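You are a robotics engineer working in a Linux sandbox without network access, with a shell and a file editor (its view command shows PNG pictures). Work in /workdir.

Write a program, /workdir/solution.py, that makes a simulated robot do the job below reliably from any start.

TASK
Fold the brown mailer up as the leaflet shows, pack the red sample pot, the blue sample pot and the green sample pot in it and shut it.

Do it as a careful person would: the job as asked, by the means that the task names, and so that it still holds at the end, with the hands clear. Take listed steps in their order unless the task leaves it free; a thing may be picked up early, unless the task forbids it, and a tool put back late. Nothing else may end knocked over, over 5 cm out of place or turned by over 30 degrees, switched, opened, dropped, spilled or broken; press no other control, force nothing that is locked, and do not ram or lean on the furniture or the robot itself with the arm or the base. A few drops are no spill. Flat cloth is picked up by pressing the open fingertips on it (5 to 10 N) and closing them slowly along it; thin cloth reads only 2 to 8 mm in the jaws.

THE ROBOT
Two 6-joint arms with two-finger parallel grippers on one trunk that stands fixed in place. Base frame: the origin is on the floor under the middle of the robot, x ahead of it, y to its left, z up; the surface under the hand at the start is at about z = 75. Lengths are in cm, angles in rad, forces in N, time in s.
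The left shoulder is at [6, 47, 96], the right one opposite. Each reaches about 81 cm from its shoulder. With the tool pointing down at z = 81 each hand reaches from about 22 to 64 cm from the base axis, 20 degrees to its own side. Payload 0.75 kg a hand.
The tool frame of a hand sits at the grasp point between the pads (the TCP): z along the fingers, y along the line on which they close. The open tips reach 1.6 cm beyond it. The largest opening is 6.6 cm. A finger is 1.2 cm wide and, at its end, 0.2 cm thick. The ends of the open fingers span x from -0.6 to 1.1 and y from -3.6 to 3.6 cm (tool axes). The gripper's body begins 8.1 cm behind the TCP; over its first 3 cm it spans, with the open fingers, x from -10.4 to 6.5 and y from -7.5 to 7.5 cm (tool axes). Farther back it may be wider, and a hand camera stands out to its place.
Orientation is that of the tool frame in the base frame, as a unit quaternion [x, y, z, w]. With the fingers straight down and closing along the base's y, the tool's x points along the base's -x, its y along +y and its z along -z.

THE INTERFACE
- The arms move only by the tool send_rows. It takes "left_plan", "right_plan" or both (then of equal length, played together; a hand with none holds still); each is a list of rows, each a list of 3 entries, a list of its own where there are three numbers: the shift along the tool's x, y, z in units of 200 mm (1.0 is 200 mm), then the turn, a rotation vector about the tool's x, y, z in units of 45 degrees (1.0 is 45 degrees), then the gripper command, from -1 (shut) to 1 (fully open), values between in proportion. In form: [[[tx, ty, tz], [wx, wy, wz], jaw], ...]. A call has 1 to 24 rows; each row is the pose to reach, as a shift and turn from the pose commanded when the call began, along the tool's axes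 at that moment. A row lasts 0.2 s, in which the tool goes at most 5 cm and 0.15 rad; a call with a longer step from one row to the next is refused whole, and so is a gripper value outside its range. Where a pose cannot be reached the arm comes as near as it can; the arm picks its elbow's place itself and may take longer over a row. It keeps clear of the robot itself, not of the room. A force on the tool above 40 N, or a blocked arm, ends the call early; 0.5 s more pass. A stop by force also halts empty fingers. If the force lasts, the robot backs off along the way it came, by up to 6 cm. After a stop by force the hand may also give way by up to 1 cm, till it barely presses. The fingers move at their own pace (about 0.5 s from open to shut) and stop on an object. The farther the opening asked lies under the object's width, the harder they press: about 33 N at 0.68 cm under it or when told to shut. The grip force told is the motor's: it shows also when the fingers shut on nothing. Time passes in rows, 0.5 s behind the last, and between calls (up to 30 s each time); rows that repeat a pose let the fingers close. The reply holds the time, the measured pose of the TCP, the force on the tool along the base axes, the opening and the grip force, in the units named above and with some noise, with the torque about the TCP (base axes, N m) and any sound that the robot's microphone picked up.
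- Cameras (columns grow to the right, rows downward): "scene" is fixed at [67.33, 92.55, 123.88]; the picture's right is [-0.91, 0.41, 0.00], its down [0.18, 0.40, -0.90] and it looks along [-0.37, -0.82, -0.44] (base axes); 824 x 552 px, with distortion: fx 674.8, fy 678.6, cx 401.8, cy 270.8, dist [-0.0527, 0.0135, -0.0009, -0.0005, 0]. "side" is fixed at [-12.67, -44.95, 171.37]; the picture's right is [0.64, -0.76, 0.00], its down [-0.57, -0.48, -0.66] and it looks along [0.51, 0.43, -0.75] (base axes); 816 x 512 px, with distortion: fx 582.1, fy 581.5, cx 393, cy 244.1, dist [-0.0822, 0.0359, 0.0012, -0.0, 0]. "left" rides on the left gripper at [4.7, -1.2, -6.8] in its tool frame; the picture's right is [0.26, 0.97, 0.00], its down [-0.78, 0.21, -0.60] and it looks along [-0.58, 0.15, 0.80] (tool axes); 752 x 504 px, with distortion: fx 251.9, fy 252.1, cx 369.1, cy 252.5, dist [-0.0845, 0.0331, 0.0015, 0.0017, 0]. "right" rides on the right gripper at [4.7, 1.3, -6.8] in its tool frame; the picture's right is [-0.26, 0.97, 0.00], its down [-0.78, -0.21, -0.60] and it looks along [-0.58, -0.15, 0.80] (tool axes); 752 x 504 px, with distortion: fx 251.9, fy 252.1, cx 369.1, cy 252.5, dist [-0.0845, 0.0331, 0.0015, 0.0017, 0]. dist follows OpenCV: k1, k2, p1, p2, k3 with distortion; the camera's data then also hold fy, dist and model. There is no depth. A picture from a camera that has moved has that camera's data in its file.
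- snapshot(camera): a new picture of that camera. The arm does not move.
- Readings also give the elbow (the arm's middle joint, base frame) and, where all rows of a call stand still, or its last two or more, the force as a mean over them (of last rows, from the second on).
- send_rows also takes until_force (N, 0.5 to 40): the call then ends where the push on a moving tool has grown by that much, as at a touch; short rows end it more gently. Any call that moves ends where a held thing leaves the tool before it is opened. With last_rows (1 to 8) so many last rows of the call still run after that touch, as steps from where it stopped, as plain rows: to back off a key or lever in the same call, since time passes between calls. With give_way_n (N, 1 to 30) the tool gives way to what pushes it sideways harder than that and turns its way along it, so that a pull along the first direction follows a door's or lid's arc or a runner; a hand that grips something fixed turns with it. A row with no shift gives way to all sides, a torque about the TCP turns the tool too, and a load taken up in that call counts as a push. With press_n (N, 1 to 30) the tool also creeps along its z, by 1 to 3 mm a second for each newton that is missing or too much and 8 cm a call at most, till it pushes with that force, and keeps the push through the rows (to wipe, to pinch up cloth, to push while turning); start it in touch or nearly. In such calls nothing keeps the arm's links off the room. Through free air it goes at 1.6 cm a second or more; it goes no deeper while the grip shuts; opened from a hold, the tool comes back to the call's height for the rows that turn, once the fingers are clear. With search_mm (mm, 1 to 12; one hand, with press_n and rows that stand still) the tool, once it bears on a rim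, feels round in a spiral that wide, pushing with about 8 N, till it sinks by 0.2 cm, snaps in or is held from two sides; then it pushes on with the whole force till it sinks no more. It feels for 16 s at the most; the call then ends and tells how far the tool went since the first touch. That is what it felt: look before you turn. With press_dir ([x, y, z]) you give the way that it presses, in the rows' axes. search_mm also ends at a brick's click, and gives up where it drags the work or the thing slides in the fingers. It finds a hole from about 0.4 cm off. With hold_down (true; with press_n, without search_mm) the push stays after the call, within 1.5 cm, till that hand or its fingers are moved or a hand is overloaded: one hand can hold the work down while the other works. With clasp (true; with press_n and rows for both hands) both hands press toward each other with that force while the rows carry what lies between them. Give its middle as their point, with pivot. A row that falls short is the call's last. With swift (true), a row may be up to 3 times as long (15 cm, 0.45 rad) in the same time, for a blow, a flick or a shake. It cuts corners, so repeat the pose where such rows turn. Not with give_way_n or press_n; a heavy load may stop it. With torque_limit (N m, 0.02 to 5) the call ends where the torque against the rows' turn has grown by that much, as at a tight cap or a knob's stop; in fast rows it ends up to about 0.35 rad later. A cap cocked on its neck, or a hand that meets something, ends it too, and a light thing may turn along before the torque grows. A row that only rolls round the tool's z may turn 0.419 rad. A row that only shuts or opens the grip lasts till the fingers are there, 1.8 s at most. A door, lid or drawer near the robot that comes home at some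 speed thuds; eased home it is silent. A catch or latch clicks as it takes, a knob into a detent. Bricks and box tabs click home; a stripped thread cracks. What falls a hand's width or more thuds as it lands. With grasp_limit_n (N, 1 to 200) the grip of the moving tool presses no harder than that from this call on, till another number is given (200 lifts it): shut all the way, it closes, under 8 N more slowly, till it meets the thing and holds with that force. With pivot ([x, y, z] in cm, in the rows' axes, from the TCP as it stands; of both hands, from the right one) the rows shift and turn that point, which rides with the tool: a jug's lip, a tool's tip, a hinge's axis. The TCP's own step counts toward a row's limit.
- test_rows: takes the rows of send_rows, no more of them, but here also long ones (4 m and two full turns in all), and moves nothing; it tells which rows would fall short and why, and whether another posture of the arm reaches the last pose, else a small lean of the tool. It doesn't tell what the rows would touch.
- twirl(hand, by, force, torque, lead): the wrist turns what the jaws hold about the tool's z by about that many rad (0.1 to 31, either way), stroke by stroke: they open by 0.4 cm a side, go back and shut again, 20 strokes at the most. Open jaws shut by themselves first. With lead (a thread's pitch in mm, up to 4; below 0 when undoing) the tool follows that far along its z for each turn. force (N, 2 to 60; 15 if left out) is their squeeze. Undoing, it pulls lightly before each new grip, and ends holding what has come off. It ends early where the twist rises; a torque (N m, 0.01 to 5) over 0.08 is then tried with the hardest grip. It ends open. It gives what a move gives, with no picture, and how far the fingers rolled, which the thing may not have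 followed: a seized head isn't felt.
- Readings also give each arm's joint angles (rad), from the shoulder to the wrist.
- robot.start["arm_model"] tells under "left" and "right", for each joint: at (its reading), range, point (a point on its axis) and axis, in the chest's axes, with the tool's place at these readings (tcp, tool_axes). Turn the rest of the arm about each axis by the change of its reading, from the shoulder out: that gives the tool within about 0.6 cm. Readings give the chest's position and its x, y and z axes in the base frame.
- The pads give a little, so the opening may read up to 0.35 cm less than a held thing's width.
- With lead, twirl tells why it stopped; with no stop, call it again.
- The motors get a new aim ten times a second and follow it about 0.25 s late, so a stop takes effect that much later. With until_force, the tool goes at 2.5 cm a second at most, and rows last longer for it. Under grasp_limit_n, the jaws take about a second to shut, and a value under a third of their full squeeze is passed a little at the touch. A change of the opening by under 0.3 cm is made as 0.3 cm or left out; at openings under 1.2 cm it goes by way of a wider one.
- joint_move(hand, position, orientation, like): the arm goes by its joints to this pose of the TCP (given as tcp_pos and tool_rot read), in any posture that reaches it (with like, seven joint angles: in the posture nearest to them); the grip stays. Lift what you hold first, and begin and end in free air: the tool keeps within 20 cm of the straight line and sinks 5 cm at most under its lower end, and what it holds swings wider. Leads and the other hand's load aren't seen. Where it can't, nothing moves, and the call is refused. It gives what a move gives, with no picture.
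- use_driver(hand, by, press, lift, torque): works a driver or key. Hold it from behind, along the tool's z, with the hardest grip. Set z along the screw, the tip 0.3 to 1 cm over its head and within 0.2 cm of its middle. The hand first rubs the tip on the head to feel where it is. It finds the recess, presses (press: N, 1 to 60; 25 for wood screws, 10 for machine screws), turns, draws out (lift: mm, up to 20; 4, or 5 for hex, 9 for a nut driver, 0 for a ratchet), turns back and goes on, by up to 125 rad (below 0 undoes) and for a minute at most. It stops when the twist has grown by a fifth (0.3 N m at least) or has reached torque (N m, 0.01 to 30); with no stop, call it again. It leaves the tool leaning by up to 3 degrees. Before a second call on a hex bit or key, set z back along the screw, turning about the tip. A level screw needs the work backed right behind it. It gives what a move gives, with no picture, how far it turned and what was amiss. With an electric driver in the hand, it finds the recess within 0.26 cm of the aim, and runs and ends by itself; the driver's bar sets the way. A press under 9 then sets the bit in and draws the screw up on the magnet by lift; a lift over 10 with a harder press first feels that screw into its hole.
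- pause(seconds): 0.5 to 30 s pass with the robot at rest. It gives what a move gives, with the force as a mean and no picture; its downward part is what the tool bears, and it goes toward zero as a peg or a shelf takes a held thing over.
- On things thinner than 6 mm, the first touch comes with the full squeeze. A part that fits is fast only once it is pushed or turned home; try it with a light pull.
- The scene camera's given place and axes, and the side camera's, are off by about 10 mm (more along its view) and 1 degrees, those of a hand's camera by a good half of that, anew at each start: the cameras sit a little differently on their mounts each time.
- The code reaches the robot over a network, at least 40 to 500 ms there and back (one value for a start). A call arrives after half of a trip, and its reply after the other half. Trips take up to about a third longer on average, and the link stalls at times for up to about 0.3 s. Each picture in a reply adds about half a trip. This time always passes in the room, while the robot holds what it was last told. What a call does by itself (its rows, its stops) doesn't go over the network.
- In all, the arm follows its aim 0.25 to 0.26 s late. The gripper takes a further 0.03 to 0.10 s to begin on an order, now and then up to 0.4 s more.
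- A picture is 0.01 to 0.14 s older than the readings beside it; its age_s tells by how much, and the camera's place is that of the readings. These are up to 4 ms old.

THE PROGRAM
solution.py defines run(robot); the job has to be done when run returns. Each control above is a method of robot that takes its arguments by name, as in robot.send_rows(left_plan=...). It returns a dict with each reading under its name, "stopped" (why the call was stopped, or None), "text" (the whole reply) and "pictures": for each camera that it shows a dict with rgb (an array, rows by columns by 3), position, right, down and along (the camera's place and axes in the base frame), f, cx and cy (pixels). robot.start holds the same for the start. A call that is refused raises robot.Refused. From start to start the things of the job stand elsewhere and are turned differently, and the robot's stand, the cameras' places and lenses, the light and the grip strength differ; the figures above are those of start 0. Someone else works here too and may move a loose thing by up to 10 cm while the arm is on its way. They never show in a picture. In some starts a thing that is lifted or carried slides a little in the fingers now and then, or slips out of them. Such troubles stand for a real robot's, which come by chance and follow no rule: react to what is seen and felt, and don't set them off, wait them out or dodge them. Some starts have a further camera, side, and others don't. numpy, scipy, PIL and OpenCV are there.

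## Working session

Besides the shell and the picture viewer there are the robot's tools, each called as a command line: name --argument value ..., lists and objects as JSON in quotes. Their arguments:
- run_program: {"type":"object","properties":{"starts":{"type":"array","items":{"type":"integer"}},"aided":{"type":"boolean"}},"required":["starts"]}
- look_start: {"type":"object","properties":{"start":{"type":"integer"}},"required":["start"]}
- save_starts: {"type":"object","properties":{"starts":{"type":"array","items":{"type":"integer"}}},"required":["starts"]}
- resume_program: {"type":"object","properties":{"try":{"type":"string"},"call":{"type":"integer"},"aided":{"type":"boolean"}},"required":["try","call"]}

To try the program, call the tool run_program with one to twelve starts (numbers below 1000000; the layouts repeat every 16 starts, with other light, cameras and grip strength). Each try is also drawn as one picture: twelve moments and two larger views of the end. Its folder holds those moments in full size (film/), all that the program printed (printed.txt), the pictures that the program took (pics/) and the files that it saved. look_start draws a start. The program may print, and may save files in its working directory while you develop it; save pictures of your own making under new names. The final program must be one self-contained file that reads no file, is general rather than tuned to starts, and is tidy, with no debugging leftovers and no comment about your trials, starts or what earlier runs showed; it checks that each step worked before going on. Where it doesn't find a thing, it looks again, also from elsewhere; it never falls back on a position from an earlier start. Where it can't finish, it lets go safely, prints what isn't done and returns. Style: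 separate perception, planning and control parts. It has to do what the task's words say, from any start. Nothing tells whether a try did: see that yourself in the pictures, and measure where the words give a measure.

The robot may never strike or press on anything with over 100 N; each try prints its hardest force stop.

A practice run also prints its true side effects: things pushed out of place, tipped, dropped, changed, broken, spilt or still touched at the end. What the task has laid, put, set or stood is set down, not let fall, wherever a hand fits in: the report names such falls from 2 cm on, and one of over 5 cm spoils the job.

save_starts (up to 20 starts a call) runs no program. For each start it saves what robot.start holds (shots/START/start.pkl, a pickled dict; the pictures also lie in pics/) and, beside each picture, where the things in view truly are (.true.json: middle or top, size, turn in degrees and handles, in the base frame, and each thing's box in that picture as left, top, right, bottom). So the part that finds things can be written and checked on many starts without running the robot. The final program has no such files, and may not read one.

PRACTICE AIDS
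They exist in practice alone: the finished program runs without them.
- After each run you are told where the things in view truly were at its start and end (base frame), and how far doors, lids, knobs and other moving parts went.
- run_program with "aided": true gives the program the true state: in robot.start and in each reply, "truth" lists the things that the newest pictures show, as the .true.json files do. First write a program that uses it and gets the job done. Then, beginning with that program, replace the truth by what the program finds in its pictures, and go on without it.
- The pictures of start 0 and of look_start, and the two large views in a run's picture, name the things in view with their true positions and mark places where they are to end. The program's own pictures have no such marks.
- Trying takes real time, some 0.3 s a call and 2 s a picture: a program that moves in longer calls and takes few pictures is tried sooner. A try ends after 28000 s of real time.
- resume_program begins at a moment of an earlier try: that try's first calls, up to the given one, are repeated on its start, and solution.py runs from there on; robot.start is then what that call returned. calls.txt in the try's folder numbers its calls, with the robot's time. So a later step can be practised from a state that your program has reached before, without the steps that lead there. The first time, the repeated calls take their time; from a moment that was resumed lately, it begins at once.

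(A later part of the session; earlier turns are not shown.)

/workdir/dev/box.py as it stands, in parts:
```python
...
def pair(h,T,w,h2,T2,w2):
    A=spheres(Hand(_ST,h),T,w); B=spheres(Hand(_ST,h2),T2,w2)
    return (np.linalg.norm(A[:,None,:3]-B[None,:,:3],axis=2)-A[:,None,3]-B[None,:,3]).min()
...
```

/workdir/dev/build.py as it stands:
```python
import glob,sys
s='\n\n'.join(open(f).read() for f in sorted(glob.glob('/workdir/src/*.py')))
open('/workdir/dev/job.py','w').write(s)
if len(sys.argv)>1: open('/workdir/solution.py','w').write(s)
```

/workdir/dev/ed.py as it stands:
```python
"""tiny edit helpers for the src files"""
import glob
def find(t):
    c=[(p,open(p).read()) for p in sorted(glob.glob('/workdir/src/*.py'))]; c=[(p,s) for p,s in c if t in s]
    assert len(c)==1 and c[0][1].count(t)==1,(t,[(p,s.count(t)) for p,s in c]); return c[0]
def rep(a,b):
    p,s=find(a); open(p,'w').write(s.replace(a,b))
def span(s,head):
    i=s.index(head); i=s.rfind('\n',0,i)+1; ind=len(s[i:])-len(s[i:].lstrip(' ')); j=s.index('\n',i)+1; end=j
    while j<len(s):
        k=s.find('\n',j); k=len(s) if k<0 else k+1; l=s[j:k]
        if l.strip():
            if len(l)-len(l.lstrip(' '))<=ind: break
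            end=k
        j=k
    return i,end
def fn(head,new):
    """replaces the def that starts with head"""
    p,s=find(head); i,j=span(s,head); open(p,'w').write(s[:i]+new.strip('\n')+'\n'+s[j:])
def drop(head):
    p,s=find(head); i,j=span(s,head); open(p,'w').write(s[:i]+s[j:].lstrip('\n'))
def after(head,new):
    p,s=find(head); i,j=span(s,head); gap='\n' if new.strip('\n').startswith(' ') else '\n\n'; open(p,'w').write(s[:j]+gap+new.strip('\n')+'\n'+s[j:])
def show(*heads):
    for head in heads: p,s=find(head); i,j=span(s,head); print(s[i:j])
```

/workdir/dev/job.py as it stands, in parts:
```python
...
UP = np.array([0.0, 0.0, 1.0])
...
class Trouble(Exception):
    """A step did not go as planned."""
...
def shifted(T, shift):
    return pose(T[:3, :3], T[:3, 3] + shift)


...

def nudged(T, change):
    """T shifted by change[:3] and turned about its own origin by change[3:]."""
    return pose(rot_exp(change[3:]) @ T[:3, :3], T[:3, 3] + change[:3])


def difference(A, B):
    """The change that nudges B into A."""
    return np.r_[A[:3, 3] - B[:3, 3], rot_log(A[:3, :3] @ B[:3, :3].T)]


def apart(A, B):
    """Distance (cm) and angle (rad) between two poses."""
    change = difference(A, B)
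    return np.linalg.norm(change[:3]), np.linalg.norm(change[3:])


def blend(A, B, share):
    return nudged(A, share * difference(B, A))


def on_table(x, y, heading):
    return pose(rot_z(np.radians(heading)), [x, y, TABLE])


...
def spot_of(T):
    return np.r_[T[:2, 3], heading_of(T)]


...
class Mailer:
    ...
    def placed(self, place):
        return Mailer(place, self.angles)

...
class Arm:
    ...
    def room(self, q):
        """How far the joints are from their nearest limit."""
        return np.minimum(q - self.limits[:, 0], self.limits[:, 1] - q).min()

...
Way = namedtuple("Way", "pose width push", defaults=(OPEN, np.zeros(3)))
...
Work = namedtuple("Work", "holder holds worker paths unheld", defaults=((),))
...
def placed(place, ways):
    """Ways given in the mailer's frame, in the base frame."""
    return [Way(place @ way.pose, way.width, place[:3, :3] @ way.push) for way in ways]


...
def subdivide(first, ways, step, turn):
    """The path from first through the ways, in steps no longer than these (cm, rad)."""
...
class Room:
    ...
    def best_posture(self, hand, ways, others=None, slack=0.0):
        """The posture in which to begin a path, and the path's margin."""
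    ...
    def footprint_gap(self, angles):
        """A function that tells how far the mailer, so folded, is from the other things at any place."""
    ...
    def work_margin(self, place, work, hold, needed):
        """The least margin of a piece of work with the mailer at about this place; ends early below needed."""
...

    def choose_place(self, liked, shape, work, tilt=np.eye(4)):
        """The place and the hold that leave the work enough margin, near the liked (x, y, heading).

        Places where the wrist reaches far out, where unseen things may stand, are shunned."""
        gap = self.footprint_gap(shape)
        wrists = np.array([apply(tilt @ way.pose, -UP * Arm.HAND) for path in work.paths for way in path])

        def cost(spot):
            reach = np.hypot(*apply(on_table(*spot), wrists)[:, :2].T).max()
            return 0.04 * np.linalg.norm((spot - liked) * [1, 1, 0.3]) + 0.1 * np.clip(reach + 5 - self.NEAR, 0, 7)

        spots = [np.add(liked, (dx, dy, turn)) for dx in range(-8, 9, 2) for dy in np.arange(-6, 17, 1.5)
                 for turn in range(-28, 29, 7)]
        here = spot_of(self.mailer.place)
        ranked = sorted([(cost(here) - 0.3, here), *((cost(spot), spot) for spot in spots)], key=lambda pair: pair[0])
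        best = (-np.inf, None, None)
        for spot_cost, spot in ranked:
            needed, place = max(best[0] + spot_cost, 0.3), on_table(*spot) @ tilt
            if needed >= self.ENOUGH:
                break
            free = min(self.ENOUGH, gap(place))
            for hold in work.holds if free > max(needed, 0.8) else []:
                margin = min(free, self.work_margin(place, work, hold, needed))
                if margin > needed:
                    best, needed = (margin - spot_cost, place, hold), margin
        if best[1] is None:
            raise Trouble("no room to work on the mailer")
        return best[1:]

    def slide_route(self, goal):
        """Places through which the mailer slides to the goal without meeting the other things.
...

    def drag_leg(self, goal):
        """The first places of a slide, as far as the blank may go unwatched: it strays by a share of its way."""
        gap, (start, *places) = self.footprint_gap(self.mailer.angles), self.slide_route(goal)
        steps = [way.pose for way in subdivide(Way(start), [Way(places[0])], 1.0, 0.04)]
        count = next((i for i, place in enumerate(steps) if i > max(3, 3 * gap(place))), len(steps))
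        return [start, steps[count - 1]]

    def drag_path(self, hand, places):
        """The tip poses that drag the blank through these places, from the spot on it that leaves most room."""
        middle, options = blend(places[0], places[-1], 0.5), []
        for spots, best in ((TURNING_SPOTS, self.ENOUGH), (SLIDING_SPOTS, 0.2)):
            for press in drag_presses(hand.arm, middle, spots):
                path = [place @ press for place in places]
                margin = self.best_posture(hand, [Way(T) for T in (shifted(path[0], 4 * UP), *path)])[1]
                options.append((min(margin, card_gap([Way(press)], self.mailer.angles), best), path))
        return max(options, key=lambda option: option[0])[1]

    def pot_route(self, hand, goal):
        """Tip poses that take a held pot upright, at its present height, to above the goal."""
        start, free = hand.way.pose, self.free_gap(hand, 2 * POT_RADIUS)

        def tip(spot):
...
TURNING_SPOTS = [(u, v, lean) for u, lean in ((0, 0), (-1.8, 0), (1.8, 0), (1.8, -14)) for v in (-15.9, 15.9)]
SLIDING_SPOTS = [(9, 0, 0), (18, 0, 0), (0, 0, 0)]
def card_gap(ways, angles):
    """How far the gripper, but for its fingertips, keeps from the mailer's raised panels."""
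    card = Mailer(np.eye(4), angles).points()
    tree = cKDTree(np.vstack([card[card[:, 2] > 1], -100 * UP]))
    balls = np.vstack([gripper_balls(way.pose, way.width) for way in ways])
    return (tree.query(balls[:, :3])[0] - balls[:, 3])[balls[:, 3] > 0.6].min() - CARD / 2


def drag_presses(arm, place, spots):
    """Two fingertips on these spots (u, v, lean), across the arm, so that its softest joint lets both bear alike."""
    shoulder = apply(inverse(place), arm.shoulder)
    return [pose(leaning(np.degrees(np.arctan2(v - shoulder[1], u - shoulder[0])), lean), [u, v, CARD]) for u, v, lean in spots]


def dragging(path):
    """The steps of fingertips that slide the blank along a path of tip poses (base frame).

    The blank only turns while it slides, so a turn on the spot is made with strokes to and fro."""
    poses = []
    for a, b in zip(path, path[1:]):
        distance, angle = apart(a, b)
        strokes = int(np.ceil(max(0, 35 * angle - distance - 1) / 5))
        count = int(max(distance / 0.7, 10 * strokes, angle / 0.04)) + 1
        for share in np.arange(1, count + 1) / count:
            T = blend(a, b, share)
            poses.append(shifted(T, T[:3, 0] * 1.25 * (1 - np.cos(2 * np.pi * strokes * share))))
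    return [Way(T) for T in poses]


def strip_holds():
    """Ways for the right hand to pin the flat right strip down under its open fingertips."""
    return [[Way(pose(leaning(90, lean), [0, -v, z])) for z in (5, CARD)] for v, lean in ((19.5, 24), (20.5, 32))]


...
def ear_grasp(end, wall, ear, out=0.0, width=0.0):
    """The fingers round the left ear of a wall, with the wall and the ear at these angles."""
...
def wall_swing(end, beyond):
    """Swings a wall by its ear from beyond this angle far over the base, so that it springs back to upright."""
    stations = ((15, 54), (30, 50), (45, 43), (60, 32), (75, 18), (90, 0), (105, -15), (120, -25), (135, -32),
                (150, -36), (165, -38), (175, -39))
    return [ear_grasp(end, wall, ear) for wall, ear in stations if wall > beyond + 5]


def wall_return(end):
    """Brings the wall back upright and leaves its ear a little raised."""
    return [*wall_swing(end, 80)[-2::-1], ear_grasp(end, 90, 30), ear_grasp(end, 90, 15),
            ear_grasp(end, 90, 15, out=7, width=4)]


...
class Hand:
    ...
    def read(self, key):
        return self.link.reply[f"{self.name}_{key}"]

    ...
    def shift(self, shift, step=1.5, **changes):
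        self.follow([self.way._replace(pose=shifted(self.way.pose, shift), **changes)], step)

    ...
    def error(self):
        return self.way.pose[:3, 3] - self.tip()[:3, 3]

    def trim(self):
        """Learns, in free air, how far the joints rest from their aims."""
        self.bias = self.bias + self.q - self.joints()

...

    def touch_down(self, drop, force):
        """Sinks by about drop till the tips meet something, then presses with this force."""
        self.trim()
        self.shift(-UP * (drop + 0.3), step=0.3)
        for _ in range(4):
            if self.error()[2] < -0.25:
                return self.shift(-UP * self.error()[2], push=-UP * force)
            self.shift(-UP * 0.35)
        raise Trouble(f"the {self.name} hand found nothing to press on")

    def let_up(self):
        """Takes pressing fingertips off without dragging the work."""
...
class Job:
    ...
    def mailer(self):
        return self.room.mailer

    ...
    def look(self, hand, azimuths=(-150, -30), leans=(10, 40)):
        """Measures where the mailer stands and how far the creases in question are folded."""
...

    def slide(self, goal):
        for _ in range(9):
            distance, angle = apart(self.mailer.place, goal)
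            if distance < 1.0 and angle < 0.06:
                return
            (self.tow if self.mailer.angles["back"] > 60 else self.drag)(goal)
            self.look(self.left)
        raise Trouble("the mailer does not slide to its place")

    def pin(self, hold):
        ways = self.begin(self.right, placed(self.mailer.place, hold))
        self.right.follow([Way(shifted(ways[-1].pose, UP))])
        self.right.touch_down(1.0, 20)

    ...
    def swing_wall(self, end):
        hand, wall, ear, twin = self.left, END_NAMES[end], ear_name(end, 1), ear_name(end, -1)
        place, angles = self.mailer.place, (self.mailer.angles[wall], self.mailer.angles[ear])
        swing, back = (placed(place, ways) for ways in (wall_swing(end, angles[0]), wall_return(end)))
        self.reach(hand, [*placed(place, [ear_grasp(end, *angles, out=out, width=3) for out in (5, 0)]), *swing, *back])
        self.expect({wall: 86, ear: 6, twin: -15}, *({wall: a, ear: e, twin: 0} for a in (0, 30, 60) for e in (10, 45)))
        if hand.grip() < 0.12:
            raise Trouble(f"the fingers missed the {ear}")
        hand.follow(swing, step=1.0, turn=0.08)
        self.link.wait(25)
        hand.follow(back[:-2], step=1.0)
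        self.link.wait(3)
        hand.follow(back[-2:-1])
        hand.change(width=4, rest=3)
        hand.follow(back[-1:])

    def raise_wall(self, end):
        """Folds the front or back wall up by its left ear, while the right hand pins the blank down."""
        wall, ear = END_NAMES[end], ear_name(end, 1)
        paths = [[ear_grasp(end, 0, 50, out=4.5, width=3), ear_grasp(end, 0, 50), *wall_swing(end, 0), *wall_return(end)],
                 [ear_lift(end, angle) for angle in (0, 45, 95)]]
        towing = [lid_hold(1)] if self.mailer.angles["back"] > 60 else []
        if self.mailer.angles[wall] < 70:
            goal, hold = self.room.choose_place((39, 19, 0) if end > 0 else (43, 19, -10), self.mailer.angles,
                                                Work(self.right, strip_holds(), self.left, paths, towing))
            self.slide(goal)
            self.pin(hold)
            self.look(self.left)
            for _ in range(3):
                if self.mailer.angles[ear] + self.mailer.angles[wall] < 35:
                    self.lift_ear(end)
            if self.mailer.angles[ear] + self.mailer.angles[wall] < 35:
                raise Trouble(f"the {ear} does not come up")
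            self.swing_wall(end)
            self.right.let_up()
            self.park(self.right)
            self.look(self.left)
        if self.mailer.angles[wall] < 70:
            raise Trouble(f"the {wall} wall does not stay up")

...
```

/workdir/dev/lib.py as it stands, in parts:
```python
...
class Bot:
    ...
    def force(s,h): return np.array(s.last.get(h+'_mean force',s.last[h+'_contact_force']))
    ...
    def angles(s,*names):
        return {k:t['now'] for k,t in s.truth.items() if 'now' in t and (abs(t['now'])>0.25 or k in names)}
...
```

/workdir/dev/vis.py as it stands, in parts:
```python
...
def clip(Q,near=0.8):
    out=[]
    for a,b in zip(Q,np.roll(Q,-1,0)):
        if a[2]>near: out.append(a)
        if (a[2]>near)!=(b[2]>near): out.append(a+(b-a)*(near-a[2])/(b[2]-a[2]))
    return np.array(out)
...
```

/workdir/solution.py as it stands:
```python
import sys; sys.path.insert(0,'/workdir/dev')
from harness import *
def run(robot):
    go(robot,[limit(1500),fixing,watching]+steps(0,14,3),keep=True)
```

```bash
cd /workdir; cat > tmp/e1.py <<'E'
import sys; sys.path.insert(0,'dev')
from ed import *
fn('    def slide(self, goal)','''
    def slide(self, liked, work):
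        """Slides the mailer till it lies where the work has room; gives the hold for that work."""
        for count in range(12):
            goal, hold = self.room.choose_place(liked, self.mailer.angles, work, staying=0.3 + 0.12 * count)
            if max(apart(goal, self.mailer.place)) < 0.05:
                return hold
            (self.tow if self.mailer.angles["back"] > 60 else self.drag)(goal)
            self.look(self.left)
        raise Trouble("the mailer does not slide to its place")
''')
rep('''            goal, hold = self.room.choose_place((39, 19, 0) if end > 0 else (43, 19, -10), self.mailer.angles,
                                                Work(self.right, strip_holds(), self.left, paths, towing))
            self.slide(goal)
            self.pin(hold)
''','''            work = Work(self.right, strip_holds(), self.left, paths, towing)
            self.pin(self.slide((37, 18, 0) if end > 0 else (43, 19, -10), work))
''')
fn('    def choose_place(','''
    def choose_place(self, liked, shape, work, tilt=np.eye(4), staying=0.3):
        """The place and the hold that leave the work enough margin, near the liked (x, y, heading).

        The mailer stays where it is unless another place is better by staying."""
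        def cost(spot):
            return 0.04 * np.linalg.norm((spot - liked) * [1, 1, 0.3])

        spots = [np.add(liked, (dx, dy, turn)) for dx in range(-8, 9, 2) for dy in np.arange(-6, 17, 1.5)
                 for turn in range(-28, 29, 7)]
        gap, here = self.footprint_gap(shape), spot_of(self.mailer.place)
        ranked = sorted([(cost(here) - staying, here), *((cost(spot), spot) for spot in spots)], key=lambda pair: pair[0])
        best = (-np.inf, None, None)
        for spot_cost, spot in ranked:
            needed, place = max(best[0] + spot_cost, 0.3), on_table(*spot) @ tilt
            if needed >= self.ENOUGH:
                break
            free = min(self.ENOUGH, gap(place))
            for hold in work.holds if free > max(needed, 0.8) else []:
                margin = min(free, self.work_margin(place, work, hold, needed))
                if margin > needed:
                    best, needed = (margin - spot_cost, place, hold), margin
        if best[1] is None:
            raise Trouble("no room to work on the mailer")
        return best[1:]
''')
fn('    def drag_leg(','''
    def drag_leg(self, goal):
        """The first places of a slide, as far as the blank may go unwatched: it strays by a share of its way."""
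        gap, (start, *places) = self.footprint_gap(self.mailer.angles), self.slide_route(goal)
        leg, count = [start], 0
        for place in places:
            for step in subdivide(Way(leg[-1]), [Way(place)], 1.0, 0.04):
                count += 1
                if count > max(4, 3 * gap(step.pose)):
                    return [*leg, step.pose]
            leg.append(place)
        return leg
''')
fn('    def drag_path(','''
    def drag_path(self, hand, places):
        """The tip poses that drag the blank through these places, from the spot on it that leaves most room.

        Close to its shoulder the arm is too stiff to press gently."""
        middle, options = blend(places[0], places[-1], 0.5), []
        for spots, best in ((TURNING_SPOTS, self.ENOUGH), (SLIDING_SPOTS, 0.2)):
            for press in drag_presses(hand.arm, middle, spots):
                path = [place @ press for place in places]
                margin = self.best_posture(hand, [Way(T) for T in (shifted(path[0], 4 * UP), *path)])[1]
                reach = min(np.linalg.norm(T[:2, 3] - hand.arm.shoulder[:2]) for T in path)
                options.append((min(margin, card_gap([Way(press)], self.mailer.angles), 0.3 * (reach - 28), best), path))
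        return max(options, key=lambda option: option[0])[1]
''')
fn('def dragging(','''
def dragging(path):
    """The steps of fingertips that slide the blank along a path of tip poses (base frame).

    The blank only turns while it slides, so a turn is made with strokes to and fro, and the wrist winds up first."""
    winding = np.clip(0.7 * difference(path[-1], path[0])[5], -0.05, 0.05)
    path, poses = [path[0], *(nudged(T, np.r_[np.zeros(5), winding]) for T in path[1:])], []
    for a, b in zip(path, path[1:]):
        distance, angle = apart(a, b)
        strokes = int(np.ceil(max(0, 35 * angle - distance - 1) / 5))
        count = int(max(distance / 0.7, 10 * strokes, angle / 0.04)) + 1
        for share in np.arange(1, count + 1) / count:
            T = blend(a, b, share)
            poses.append(shifted(T, T[:3, 0] * 1.25 * (1 - np.cos(2 * np.pi * strokes * share))))
    return [Way(T) for T in poses]
''')
fn('    def touch_down(','''
    def touch_down(self, drop, force):
        """Sinks by about drop till the tips meet something, then presses with this force."""
        self.trim()
        self.shift(-UP * (drop + 0.2), step=0.3)
        for _ in range(5):
            if self.error()[2] < -0.25 or self.error()[2] < -0.1 and self.read("contact_force")[2] > 16:
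                return self.shift(-UP * self.error()[2], push=-UP * force)
            self.shift(-UP * 0.3)
        raise Trouble(f"the {self.name} hand found nothing to press on")
''')
rep('''        place, angles = self.mailer.place, (self.mailer.angles[wall], self.mailer.angles[ear])
        swing, back = (placed(place, ways) for ways in (wall_swing(end, angles[0]), wall_return(end)))
        self.reach(hand, [*placed(place, [ear_grasp(end, *angles, out=out, width=3) for out in (5, 0)]), *swing, *back])
''','''        place, angles = self.mailer.place, self.mailer.angles
        swing, back = (placed(place, ways) for ways in (wall_swing(end, angles[wall]), wall_return(end)))
        grasps = [[ear_grasp(end, angles[wall], angles[ear] + off, out, 3) for out in (5, 0)] for off in (0, -6, 6, -11, 11)]
        self.reach(hand, *([*placed(place, grasp), *swing, *back] for grasp in grasps))
''')
show('def nudged','def difference','def apart')
E
python3 tmp/e1.py; python3 dev/build.py; cat dev/dryall.sh; (timeout 400 bash dev/dryall.sh 1)
```

```text
def nudged(T, change):
    """T shifted by change[:3] and turned about its own origin by change[3:]."""
    return pose(rot_exp(change[3:]) @ T[:3, :3], T[:3, 3] + change[:3])

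def difference(A, B):
    """The change that nudges B into A."""
    return np.r_[A[:3, 3] - B[:3, 3], rot_log(A[:3, :3] @ B[:3, :3].T)]

def apart(A, B):
    """Distance (cm) and angle (rad) between two poses."""
    change = difference(A, B)
    return np.linalg.norm(change[:3]), np.linalg.norm(change[3:])

export OMP_NUM_THREADS=1 OPENBLAS_NUM_THREADS=1; cd /workdir
(timeout 570 python3 dev/dry.py $1 0 1 2 3 4 5 6 7 > tmp/d0.txt 2>&1 &  timeout 570 python3 dev/dry.py $1 8 9 10 11 12 13 14 15 > tmp/d1.txt 2>&1; wait); cat tmp/d0.txt tmp/d1.txt | cut -c1-260
0 t=1211 cpu=43 ddt 
1 t=1237 cpu=21 dt 
2 t=1148 cpu=24 dt 
3 t=1172 cpu=14 dt 
4 t=96 cpu=20   
  s2 no room to work on the mailer raise_wall>slide at [30. 18. 65.] 
  s2 no room to work on the mailer raise_wall>slide at [30. 19. 66.] 
  s2 no room to work on the mailer raise_wall>slide at [30. 19. 66.] 
  GAVE UP
5 t=1178 cpu=19 dt 
6 t=1146 cpu=12 dt 
7 t=1243 cpu=19 ddt 
8 t=1188 cpu=24 ddt 
9 t=1226 cpu=17 ddt 
10 t=1160 cpu=14 dt 
11 t=1201 cpu=18 dt 
12 t=1194 cpu=17 t 
13 t=1233 cpu=18 dt 
14 t=1205 cpu=14 dt 
15 t=1208 cpu=23 ddt 
```

run_program --starts '[64,65,66,67,69,70,71,72,74,75,77,78]' --aided true

```text
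start 64: the program ran to its end; ended at 109 s after 61 calls; force stops 0; side effects: none; picture: runs/074_start64/film.png
truly, at the start (base frame, cm): brown mailer middle [29.0, 29.5, 75.1], turned -120.0 degrees; red sample pot middle [24.1, -0.9, 77.2], turned -91.0 degrees; brown mailer inside top [29.3, 29.3, 75.3], turned -120.0 degrees; blue sample pot middle [31.6, -1.0, 77.2], turned -91.0 degrees; green sample pot middle [39.1, -1.2, 77.2], turned -91.0 degrees; sample board middle [31.6, -1.0, 75.2], turned -91.0 degrees; brown mailer right lid wing middle [39.3, 11.4, 75.1], turned to 0.0 degrees (shut 90.0, open 0.0); brown mailer right back ear middle [30.9, 15.0, 75.1], turned to 0.0 degrees (shut 90.0, open 0.0); brown mailer right inner wall middle [19.3, 12.7, 75.1], turned to 0.0 degrees (shut 90.0, open 0.0); brown mailer right wall top middle [21.0, 15.7, 75.1], turned to 0.0 degrees (shut 90.0, open 0.0); brown mailer lid middle [44.5, 20.6, 75.1], turned to -0.0 degrees (shut 90.0, open 0.0); brown mailer right outer wall middle [22.7, 18.7, 75.1], turned to -0.0 degrees (shut 90.0, open 0.0); old toothbrush middle [43.0, -21.0, 75.8], turned -86.0 degrees; brown mailer tuck flap middle [51.9, 16.4, 75.1], turned to -0.0 degrees (shut 90.0, open 0.0); brown mailer back wall middle [36.8, 25.0, 75.1], turned to -0.0 degrees (shut 90.0, open 0.0); brown mailer left inner wall middle [38.6, 46.4, 75.1], turned to 0.0 degrees (shut 90.0, open 0.0)
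truly, at the end (base frame, cm): brown mailer middle [29.0, 29.5, 75.1], turned -120.0 degrees; red sample pot middle [24.1, -0.9, 77.2], turned -91.0 degrees; brown mailer inside top [29.3, 29.3, 75.3], turned -120.0 degrees; blue sample pot middle [31.6, -1.0, 77.2], turned -91.0 degrees; green sample pot middle [39.1, -1.2, 77.2], turned -91.0 degrees; spray bottle trigger middle [43.0, -35.8, 97.5], turned to -0.0 degrees (shut 0.0, open 20.0); old toothbrush middle [43.0, -21.0, 75.8], turned -86.0 degrees; spray bottle middle [46.5, -37.0, 88.5], turned -20.0 degrees; sample board middle [31.6, -1.0, 75.2], turned -91.0 degrees; brown mailer left front ear middle [27.0, 44.1, 75.1], turned to -0.0 degrees (shut 90.0, open 0.0); brown mailer front wall middle [21.1, 34.0, 75.1], turned to 0.0 degrees (shut 90.0, open 0.0); brown mailer left outer wall middle [35.2, 40.4, 75.1], turned to -0.0 degrees (shut 90.0, open 0.0); brown mailer left wall top middle [36.9, 43.4, 75.1], turned to 0.0 degrees (shut 90.0, open 0.0); brown mailer left inner wall middle [38.6, 46.4, 75.1], turned to 0.0 degrees (shut 90.0, open 0.0); brown mailer left back ear middle [42.5, 35.2, 75.1], turned to 0.0 degrees (shut 90.0, open 0.0); measuring jug middle [47.0, -52.5, 82.2], turned -90.0 degrees
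truly, parts that move: brown mailer right lid wing turns from 90 (shut) to 0 (open) degrees: 0 at the start, 0 to 0 on the way, 0 at the end; brown mailer right back ear turns from 90 (shut) to 0 (open) degrees: 0 at the start, 0 to 0 on the way, 0 at the end; brown mailer right inner wall turns from 90 (shut) to 0 (open) degrees: 0 at the start, 0 to 0 on the way, 0 at the end; brown mailer right wall top turns from 90 (shut) to 0 (open) degrees: 0 at the start, 0 to 0 on the way, 0 at the end; brown mailer lid turns from 90 (shut) to 0 (open) degrees: -0 at the start, -0 to -0 on the way, -0 at the end; brown mailer right outer wall turns from 90 (shut) to 0 (open) degrees: -0 at the start, -0 to -0 on the way, -0 at the end; brown mailer tuck flap turns from 90 (shut) to 0 (open) degrees: -0 at the start, -0 to -0 on the way, -0 at the end; brown mailer back wall turns from 90 (shut) to 0 (open) degrees: -0 at the start, -0 to -0 on the way, -0 at the end

start 65: the program ran to its end; ended at 95 s after 60 calls; force stops 0; side effects: none; picture: runs/074_start65/film.png
truly, at the start (base frame, cm): brown mailer middle [33.2, 17.3, 75.1], turned -108.0 degrees; red sample pot middle [36.7, -25.7, 77.2], turned 13.0 degrees; brown mailer inside top [33.5, 17.2, 75.3], turned -108.0 degrees; blue sample pot middle [35.0, -18.4, 77.2], turned 13.0 degrees; green sample pot middle [33.2, -11.1, 77.2], turned 13.0 degrees; sample board middle [35.0, -18.4, 75.2], turned 13.0 degrees; brown mailer right outer wall middle [29.2, 5.4, 75.1], turned to -0.0 degrees (shut 90.0, open 0.0); brown mailer right back ear middle [38.0, 3.4, 75.1], turned to 0.0 degrees (shut 90.0, open 0.0); brown mailer back wall middle [41.8, 14.4, 75.1], turned to -0.0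 degrees (shut 90.0, open 0.0); brown mailer right wall top middle [28.1, 2.1, 75.1], turned to 0.0 degrees (shut 90.0, open 0.0); brown mailer right front ear middle [21.0, 9.1, 75.1], turned to -0.0 degrees (shut 90.0, open 0.0); brown mailer right inner wall middle [27.1, -1.1, 75.1], turned to 0.0 degrees (shut 90.0, open 0.0); brown mailer front wall middle [24.6, 20.1, 75.1], turned to 0.0 degrees (shut 90.0, open 0.0); brown mailer right lid wing middle [46.9, 1.6, 75.1], turned to 0.0 degrees (shut 90.0, open 0.0); brown mailer lid middle [50.2, 11.6, 75.1], turned to -0.0 degrees (shut 90.0, open 0.0); brown mailer left back ear middle [45.3, 25.5, 75.1], turned to 0.0 degrees (shut 90.0, open 0.0)
truly, at the end (base frame, cm): brown mailer middle [33.2, 17.3, 75.1], turned -108.0 degrees; red sample pot middle [36.7, -25.7, 77.2], turned 13.0 degrees; brown mailer inside top [33.5, 17.2, 75.3], turned -108.0 degrees; blue sample pot middle [35.0, -18.4, 77.2], turned 13.0 degrees; green sample pot middle [33.2, -11.1, 77.2], turned 13.0 degrees; sample board middle [35.0, -18.4, 75.2], turned 13.0 degrees; spray bottle trigger middle [48.0, -45.8, 97.5], turned to -0.0 degrees (shut 0.0, open 20.0); brown mailer right inner wall middle [27.1, -1.1, 75.1], turned to 0.0 degrees (shut 90.0, open 0.0); old toothbrush middle [48.0, -31.0, 75.8], turned -86.0 degrees; brown mailer right wall top middle [28.1, 2.1, 75.1], turned to 0.0 degrees (shut 90.0, open 0.0); brown mailer right outer wall middle [29.2, 5.4, 75.1], turned to -0.0 degrees (shut 90.0, open 0.0); brown mailer right back ear middle [38.0, 3.4, 75.1], turned to 0.0 degrees (shut 90.0, open 0.0); brown mailer left front ear middle [28.3, 31.1, 75.1], turned to -0.0 degrees (shut 90.0, open 0.0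); brown mailer right lid wing middle [46.9, 1.6, 75.1], turned to 0.0 degrees (shut 90.0, open 0.0); brown mailer left inner wall middle [39.3, 35.7, 75.1], turned to 0.0 degrees (shut 90.0, open 0.0); spray bottle middle [51.5, -47.0, 88.5], turned -20.0 degrees
truly, parts that move: brown mailer right outer wall turns from 90 (shut) to 0 (open) degrees: -0 at the start, -0 to -0 on the way, -0 at the end; brown mailer right back ear turns from 90 (shut) to 0 (open) degrees: 0 at the start, 0 to 0 on the way, 0 at the end; brown mailer back wall turns from 90 (shut) to 0 (open) degrees: -0 at the start, -0 to -0 on the way, -0 at the end; brown mailer right wall top turns from 90 (shut) to 0 (open) degrees: 0 at the start, 0 to 0 on the way, 0 at the end; brown mailer right front ear turns from 90 (shut) to 0 (open) degrees: -0 at the start, -0 to -0 on the way, -0 at the end; brown mailer right inner wall turns from 90 (shut) to 0 (open) degrees: 0 at the start, 0 to 0 on the way, 0 at the end; brown mailer front wall turns from 90 (shut) to 0 (open) degrees: 0 at the start, 0 to 0 on the way, 0 at the end; brown mailer right lid wing turns from 90 (shut) to 0 (open) degrees: 0 at the start, 0 to 0 on the way, 0 at the end

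start 66: the program ran to its end; ended at 76 s after 58 calls; force stops 0; side effects: none; picture: runs/074_start66/film.png
truly, at the start (base frame, cm): brown mailer middle [34.0, 26.7, 75.1], turned -91.0 degrees; red sample pot middle [35.1, -16.3, 77.2], turned -5.0 degrees; brown mailer inside top [34.4, 26.7, 75.3], turned -91.0 degrees; blue sample pot middle [35.7, -8.8, 77.2], turned -5.0 degrees; green sample pot middle [36.3, -1.3, 77.2], turned -5.0 degrees; brown mailer back wall middle [43.1, 26.6, 75.1], turned to -0.0 degrees (shut 90.0, open 0.0); sample board middle [35.7, -8.8, 75.2], turned -5.0 degrees; brown mailer lid middle [52.0, 26.4, 75.1], turned to -0.0 degrees (shut 90.0, open 0.0); brown mailer left back ear middle [43.1, 38.2, 75.1], turned to 0.0 degrees (shut 90.0, open 0.0); brown mailer left lid wing middle [52.2, 37.0, 75.1], turned to 0.0 degrees (shut 90.0, open 0.0); brown mailer right back ear middle [42.8, 14.9, 75.1], turned to 0.0 degrees (shut 90.0, open 0.0); brown mailer right lid wing middle [51.9, 15.9, 75.1], turned to 0.0 degrees (shut 90.0, open 0.0); brown mailer left outer wall middle [34.2, 39.2, 75.1], turned to -0.0 degrees (shut 90.0, open 0.0); brown mailer tuck flap middle [60.5, 26.3, 75.1], turned to -0.0 degrees (shut 90.0, open 0.0); brown mailer right inner wall middle [33.8, 7.3, 75.1], turned to 0.0 degrees (shut 90.0, open 0.0); brown mailer right outer wall middle [33.8, 14.2, 75.1], turned to -0.0 degrees (shut 90.0, open 0.0)
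truly, at the end (base frame, cm): brown mailer middle [34.0, 26.7, 75.1], turned -91.0 degrees; red sample pot middle [35.1, -16.3, 77.2], turned -5.0 degrees; brown mailer inside top [34.4, 26.7, 75.3], turned -91.0 degrees; blue sample pot middle [35.7, -8.8, 77.2], turned -5.0 degrees; green sample pot middle [36.3, -1.3, 77.2], turned -5.0 degrees; spray bottle trigger middle [48.0, -35.8, 97.5], turned to -0.0 degrees (shut 0.0, open 20.0); sample board middle [35.7, -8.8, 75.2], turned -5.0 degrees; old toothbrush middle [48.0, -21.0, 75.8], turned -86.0 degrees; spray bottle middle [51.5, -37.0, 88.5], turned -20.0 degrees; brown mailer left front ear middle [25.2, 38.4, 75.1], turned to -0.0 degrees (shut 90.0, open 0.0); brown mailer left inner wall middle [34.3, 46.1, 75.1], turned to 0.0 degrees (shut 90.0, open 0.0); brown mailer left wall top middle [34.2, 42.7, 75.1], turned to 0.0 degrees (shut 90.0, open 0.0); brown mailer left outer wall middle [34.2, 39.2, 75.1], turned to -0.0 degrees (shut 90.0, open 0.0); brown mailer right inner wall middle [33.8, 7.3, 75.1], turned to 0.0 degrees (shut 90.0, open 0.0); brown mailer front wall middle [25.0, 26.8, 75.1], turned to 0.0 degrees (shut 90.0, open 0.0); brown mailer right wall top middle [33.8, 10.7, 75.1], turned to 0.0 degrees (shut 90.0, open 0.0)
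truly, parts that move: brown mailer back wall turns from 90 (shut) to 0 (open) degrees: -0 at the start, -0 to -0 on the way, -0 at the end; brown mailer lid turns from 90 (shut) to 0 (open) degrees: -0 at the start, -0 to -0 on the way, -0 at the end; brown mailer left back ear turns from 90 (shut) to 0 (open) degrees: 0 at the start, 0 to 0 on the way, 0 at the end; brown mailer left lid wing turns from 90 (shut) to 0 (open) degrees: 0 at the start, 0 to 0 on the way, 0 at the end; brown mailer right back ear turns from 90 (shut) to 0 (open) degrees: 0 at the start, 0 to 0 on the way, 0 at the end; brown mailer right lid wing turns from 90 (shut) to 0 (open) degrees: 0 at the start, 0 to 0 on the way, 0 at the end; brown mailer left outer wall turns from 90 (shut) to 0 (open) degrees: -0 at the start, -0 to -0 on the way, -0 at the end; brown mailer tuck flap turns from 90 (shut) to 0 (open) degrees: -0 at the start, -0 to -0 on the way, -0 at the end

start 67: the program ran to its end; ended at 83 s after 57 calls; force stops 0; side effects: none; picture: runs/074_start67/film.png
truly, at the start (base frame, cm): brown mailer middle [41.7, 22.1, 75.1], turned -90.0 degrees; red sample pot middle [27.2, -13.0, 77.2], turned -84.0 degrees; brown mailer inside top [42.1, 22.1, 75.3], turned -90.0 degrees; blue sample pot middle [34.6, -12.2, 77.2], turned -84.0 degrees; green sample pot middle [42.1, -11.4, 77.2], turned -84.0 degrees; brown mailer front wall middle [32.7, 22.1, 75.1], turned to 0.0 degrees (shut 90.0, open 0.0); sample board middle [34.6, -12.2, 75.2], turned -84.0 degrees; brown mailer right front ear middle [32.8, 10.4, 75.1], turned to -0.0 degrees (shut 90.0, open 0.0); brown mailer right outer wall middle [41.7, 9.6, 75.1], turned to -0.0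 degrees (shut 90.0, open 0.0); brown mailer left front ear middle [32.7, 33.7, 75.1], turned to -0.0 degrees (shut 90.0, open 0.0); brown mailer back wall middle [50.7, 22.1, 75.1], turned to -0.0 degrees (shut 90.0, open 0.0); brown mailer left outer wall middle [41.6, 34.6, 75.1], turned to -0.0 degrees (shut 90.0, open 0.0); brown mailer right wall top middle [41.7, 6.1, 75.1], turned to 0.0 degrees (shut 90.0, open 0.0); brown mailer right back ear middle [50.6, 10.5, 75.1], turned to 0.0 degrees (shut 90.0, open 0.0); brown mailer left wall top middle [41.6, 38.1, 75.1], turned to 0.0 degrees (shut 90.0, open 0.0); brown mailer right inner wall middle [41.7, 2.7, 75.1], turned to 0.0 degrees (shut 90.0, open 0.0)
truly, at the end (base frame, cm): brown mailer middle [41.7, 22.1, 75.1], turned -90.0 degrees; red sample pot middle [27.2, -13.0, 77.2], turned -84.0 degrees; brown mailer inside top [42.1, 22.1, 75.3], turned -90.0 degrees; blue sample pot middle [34.6, -12.2, 77.2], turned -84.0 degrees; green sample pot middle [42.1, -11.4, 77.2], turned -84.0 degrees; sample board middle [34.6, -12.2, 75.2], turned -84.0 degrees; spray bottle trigger middle [48.0, -45.8, 97.5], turned to -0.0 degrees (shut 0.0, open 20.0); old toothbrush middle [48.0, -31.0, 75.8], turned -86.0 degrees; brown mailer right inner wall middle [41.7, 2.7, 75.1], turned to 0.0 degrees (shut 90.0, open 0.0); brown mailer left front ear middle [32.7, 33.7, 75.1], turned to -0.0 degrees (shut 90.0, open 0.0); spray bottle middle [51.5, -47.0, 88.5], turned -20.0 degrees; brown mailer left inner wall middle [41.6, 41.5, 75.1], turned to 0.0 degrees (shut 90.0, open 0.0); brown mailer right wall top middle [41.7, 6.1, 75.1], turned to 0.0 degrees (shut 90.0, open 0.0); brown mailer left wall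 top middle [41.6, 38.1, 75.1], turned to 0.0 degrees (shut 90.0, open 0.0); brown mailer right front ear middle [32.8, 10.4, 75.1], turned to -0.0 degrees (shut 90.0, open 0.0); brown mailer left outer wall middle [41.6, 34.6, 75.1], turned to -0.0 degrees (shut 90.0, open 0.0)
truly, parts that move: brown mailer front wall turns from 90 (shut) to 0 (open) degrees: 0 at the start, 0 to 0 on the way, 0 at the end; brown mailer right front ear turns from 90 (shut) to 0 (open) degrees: -0 at the start, -0 to -0 on the way, -0 at the end; brown mailer right outer wall turns from 90 (shut) to 0 (open) degrees: -0 at the start, -0 to -0 on the way, -0 at the end; brown mailer left front ear turns from 90 (shut) to 0 (open) degrees: -0 at the start, -0 to -0 on the way, -0 at the end; brown mailer back wall turns from 90 (shut) to 0 (open) degrees: -0 at the start, -0 to -0 on the way, -0 at the end; brown mailer left outer wall turns from 90 (shut) to 0 (open) degrees: -0 at the start, -0 to -0 on the way, -0 at the end; brown mailer right wall top turns from 90 (shut) to 0 (open) degrees: 0 at the start, 0 to 0 on the way, 0 at the end; brown mailer right back ear turns from 90 (shut) to 0 (open) degrees: 0 at the start, 0 to 0 on the way, 0 at the end

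start 69: the program ran to its end; ended at 99 s after 62 calls; force stops 0; side effects: none; picture: runs/074_start69/film.png
truly, at the start (base frame, cm): brown mailer middle [30.9, 19.9, 75.1], turned -92.0 degrees; red sample pot middle [28.1, -14.1, 77.2], turned -91.0 degrees; brown mailer inside top [31.3, 19.9, 75.3], turned -92.0 degrees; blue sample pot middle [35.6, -14.1, 77.2], turned -91.0 degrees; green sample pot middle [43.1, -14.2, 77.2], turned -91.0 degrees; brown mailer back wall middle [39.9, 19.6, 75.1], turned to -0.0 degrees (shut 90.0, open 0.0); brown mailer left back ear middle [40.2, 31.2, 75.1], turned to 0.0 degrees (shut 90.0, open 0.0); brown mailer lid middle [48.8, 19.3, 75.1], turned to -0.0 degrees (shut 90.0, open 0.0); sample board middle [35.6, -14.1, 75.2], turned -91.0 degrees; brown mailer left lid wing middle [49.3, 29.8, 75.1], turned to 0.0 degrees (shut 90.0, open 0.0); brown mailer left outer wall middle [31.3, 32.4, 75.1], turned to -0.0 degrees (shut 90.0, open 0.0); brown mailer right back ear middle [39.4, 8.0, 75.1], turned to 0.0 degrees (shut 90.0, open 0.0); brown mailer right inner wall middle [30.2, 0.5, 75.1], turned to 0.0 degrees (shut 90.0, open 0.0); brown mailer right lid wing middle [48.5, 8.7, 75.1], turned to 0.0 degrees (shut 90.0, open 0.0); brown mailer left wall top middle [31.5, 35.9, 75.1], turned to 0.0 degrees (shut 90.0, open 0.0); brown mailer right outer wall middle [30.4, 7.4, 75.1], turned to -0.0 degrees (shut 90.0, open 0.0)
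truly, at the end (base frame, cm): brown mailer middle [30.9, 19.9, 75.1], turned -92.0 degrees; red sample pot middle [28.1, -14.1, 77.2], turned -91.0 degrees; brown mailer inside top [31.3, 19.9, 75.3], turned -92.0 degrees; blue sample pot middle [35.6, -14.1, 77.2], turned -91.0 degrees; green sample pot middle [43.1, -14.2, 77.2], turned -91.0 degrees; sample board middle [35.6, -14.1, 75.2], turned -91.0 degrees; spray bottle trigger middle [48.0, -45.8, 97.5], turned to -0.0 degrees (shut 0.0, open 20.0); brown mailer right inner wall middle [30.2, 0.5, 75.1], turned to 0.0 degrees (shut 90.0, open 0.0); old toothbrush middle [48.0, -31.0, 75.8], turned -86.0 degrees; brown mailer right wall top middle [30.3, 3.9, 75.1], turned to 0.0 degrees (shut 90.0, open 0.0); brown mailer left inner wall middle [31.6, 39.3, 75.1], turned to 0.0 degrees (shut 90.0, open 0.0); brown mailer left wall top middle [31.5, 35.9, 75.1], turned to 0.0 degrees (shut 90.0, open 0.0); brown mailer right outer wall middle [30.4, 7.4, 75.1], turned to -0.0 degrees (shut 90.0, open 0.0); brown mailer left front ear middle [22.4, 31.8, 75.1], turned to -0.0 degrees (shut 90.0, open 0.0); brown mailer left outer wall middle [31.3, 32.4, 75.1], turned to -0.0 degrees (shut 90.0, open 0.0); brown mailer right front ear middle [21.5, 8.6, 75.1], turned to -0.0 degrees (shut 90.0, open 0.0)
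truly, parts that move: brown mailer back wall turns from 90 (shut) to 0 (open) degrees: -0 at the start, -0 to -0 on the way, -0 at the end; brown mailer left back ear turns from 90 (shut) to 0 (open) degrees: 0 at the start, 0 to 0 on the way, 0 at the end; brown mailer lid turns from 90 (shut) to 0 (open) degrees: -0 at the start, -0 to -0 on the way, -0 at the end; brown mailer left lid wing turns from 90 (shut) to 0 (open) degrees: 0 at the start, 0 to 0 on the way, 0 at the end; brown mailer left outer wall turns from 90 (shut) to 0 (open) degrees: -0 at the start, -0 to -0 on the way, -0 at the end; brown mailer right back ear turns from 90 (shut) to 0 (open) degrees: 0 at the start, 0 to 0 on the way, 0 at the end; brown mailer right inner wall turns from 90 (shut) to 0 (open) degrees: 0 at the start, 0 to 0 on the way, 0 at the end; brown mailer right lid wing turns from 90 (shut) to 0 (open) degrees: 0 at the start, 0 to 0 on the way, 0 at the end

start 70: the program ran to its end; ended at 92 s after 56 calls; force stops 0; side effects: none; picture: runs/074_start70/film.png
truly, at the start (base frame, cm): brown mailer middle [42.1, 24.4, 75.1], turned -87.0 degrees; red sample pot middle [30.0, -5.5, 77.2], turned -96.0 degrees; brown mailer inside top [42.5, 24.5, 75.3], turned -87.0 degrees; blue sample pot middle [37.4, -6.3, 77.2], turned -96.0 degrees; green sample pot middle [44.9, -7.1, 77.2], turned -96.0 degrees; brown mailer front wall middle [33.0, 24.0, 75.1], turned to 0.0 degrees (shut 90.0, open 0.0); brown mailer left front ear middle [32.5, 35.6, 75.1], turned to -0.0 degrees (shut 90.0, open 0.0); sample board middle [37.4, -6.3, 75.2], turned -96.0 degrees; brown mailer left outer wall middle [41.4, 36.9, 75.1], turned to -0.0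 degrees (shut 90.0, open 0.0); brown mailer right front ear middle [33.8, 12.4, 75.1], turned to -0.0 degrees (shut 90.0, open 0.0); brown mailer left wall top middle [41.2, 40.4, 75.1], turned to 0.0 degrees (shut 90.0, open 0.0); brown mailer back wall middle [51.1, 24.9, 75.1], turned to -0.0 degrees (shut 90.0, open 0.0); brown mailer right outer wall middle [42.7, 12.0, 75.1], turned to -0.0 degrees (shut 90.0, open 0.0); brown mailer left back ear middle [50.3, 36.5, 75.1], turned to 0.0 degrees (shut 90.0, open 0.0); brown mailer left inner wall middle [41.0, 43.8, 75.1], turned to 0.0 degrees (shut 90.0, open 0.0); brown mailer right wall top middle [42.9, 8.5, 75.1], turned to 0.0 degrees (shut 90.0, open 0.0)
truly, at the end (base frame, cm): brown mailer middle [42.1, 24.4, 75.1], turned -87.0 degrees; red sample pot middle [30.0, -5.5, 77.2], turned -96.0 degrees; brown mailer inside top [42.5, 24.5, 75.3], turned -87.0 degrees; blue sample pot middle [37.4, -6.3, 77.2], turned -96.0 degrees; green sample pot middle [44.9, -7.1, 77.2], turned -96.0 degrees; spray bottle trigger middle [48.1, -40.7, 97.5], turned to -0.0 degrees (shut 0.0, open 20.0); sample board middle [37.4, -6.3, 75.2], turned -96.0 degrees; old toothbrush middle [48.0, -26.0, 75.8], turned -86.0 degrees; spray bottle middle [51.5, -42.0, 88.5], turned -20.0 degrees; brown mailer left front ear middle [32.5, 35.6, 75.1], turned to -0.0 degrees (shut 90.0, open 0.0); brown mailer left inner wall middle [41.0, 43.8, 75.1], turned to 0.0 degrees (shut 90.0, open 0.0); brown mailer right inner wall middle [43.1, 5.1, 75.1], turned to 0.0 degrees (shut 90.0, open 0.0); brown mailer left wall top middle [41.2, 40.4, 75.1], turned to 0.0 degrees (shut 90.0, open 0.0); brown mailer left outer wall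 middle [41.4, 36.9, 75.1], turned to -0.0 degrees (shut 90.0, open 0.0); brown mailer right wall top middle [42.9, 8.5, 75.1], turned to 0.0 degrees (shut 90.0, open 0.0); brown mailer right front ear middle [33.8, 12.4, 75.1], turned to -0.0 degrees (shut 90.0, open 0.0)
truly, parts that move: brown mailer front wall turns from 90 (shut) to 0 (open) degrees: 0 at the start, 0 to 0 on the way, 0 at the end; brown mailer left front ear turns from 90 (shut) to 0 (open) degrees: -0 at the start, -0 to -0 on the way, -0 at the end; brown mailer left outer wall turns from 90 (shut) to 0 (open) degrees: -0 at the start, -0 to -0 on the way, -0 at the end; brown mailer right front ear turns from 90 (shut) to 0 (open) degrees: -0 at the start, -0 to -0 on the way, -0 at the end; brown mailer left wall top turns from 90 (shut) to 0 (open) degrees: 0 at the start, 0 to 0 on the way, 0 at the end; brown mailer back wall turns from 90 (shut) to 0 (open) degrees: -0 at the start, -0 to -0 on the way, -0 at the end; brown mailer right outer wall turns from 90 (shut) to 0 (open) degrees: -0 at the start, -0 to -0 on the way, -0 at the end; brown mailer left back ear turns from 90 (shut) to 0 (open) degrees: 0 at the start, 0 to 0 on the way, 0 at the end

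start 71: the program ran to its end; ended at 104 s after 66 calls; force stops 0; side effects: none; picture: runs/074_start71/film.png
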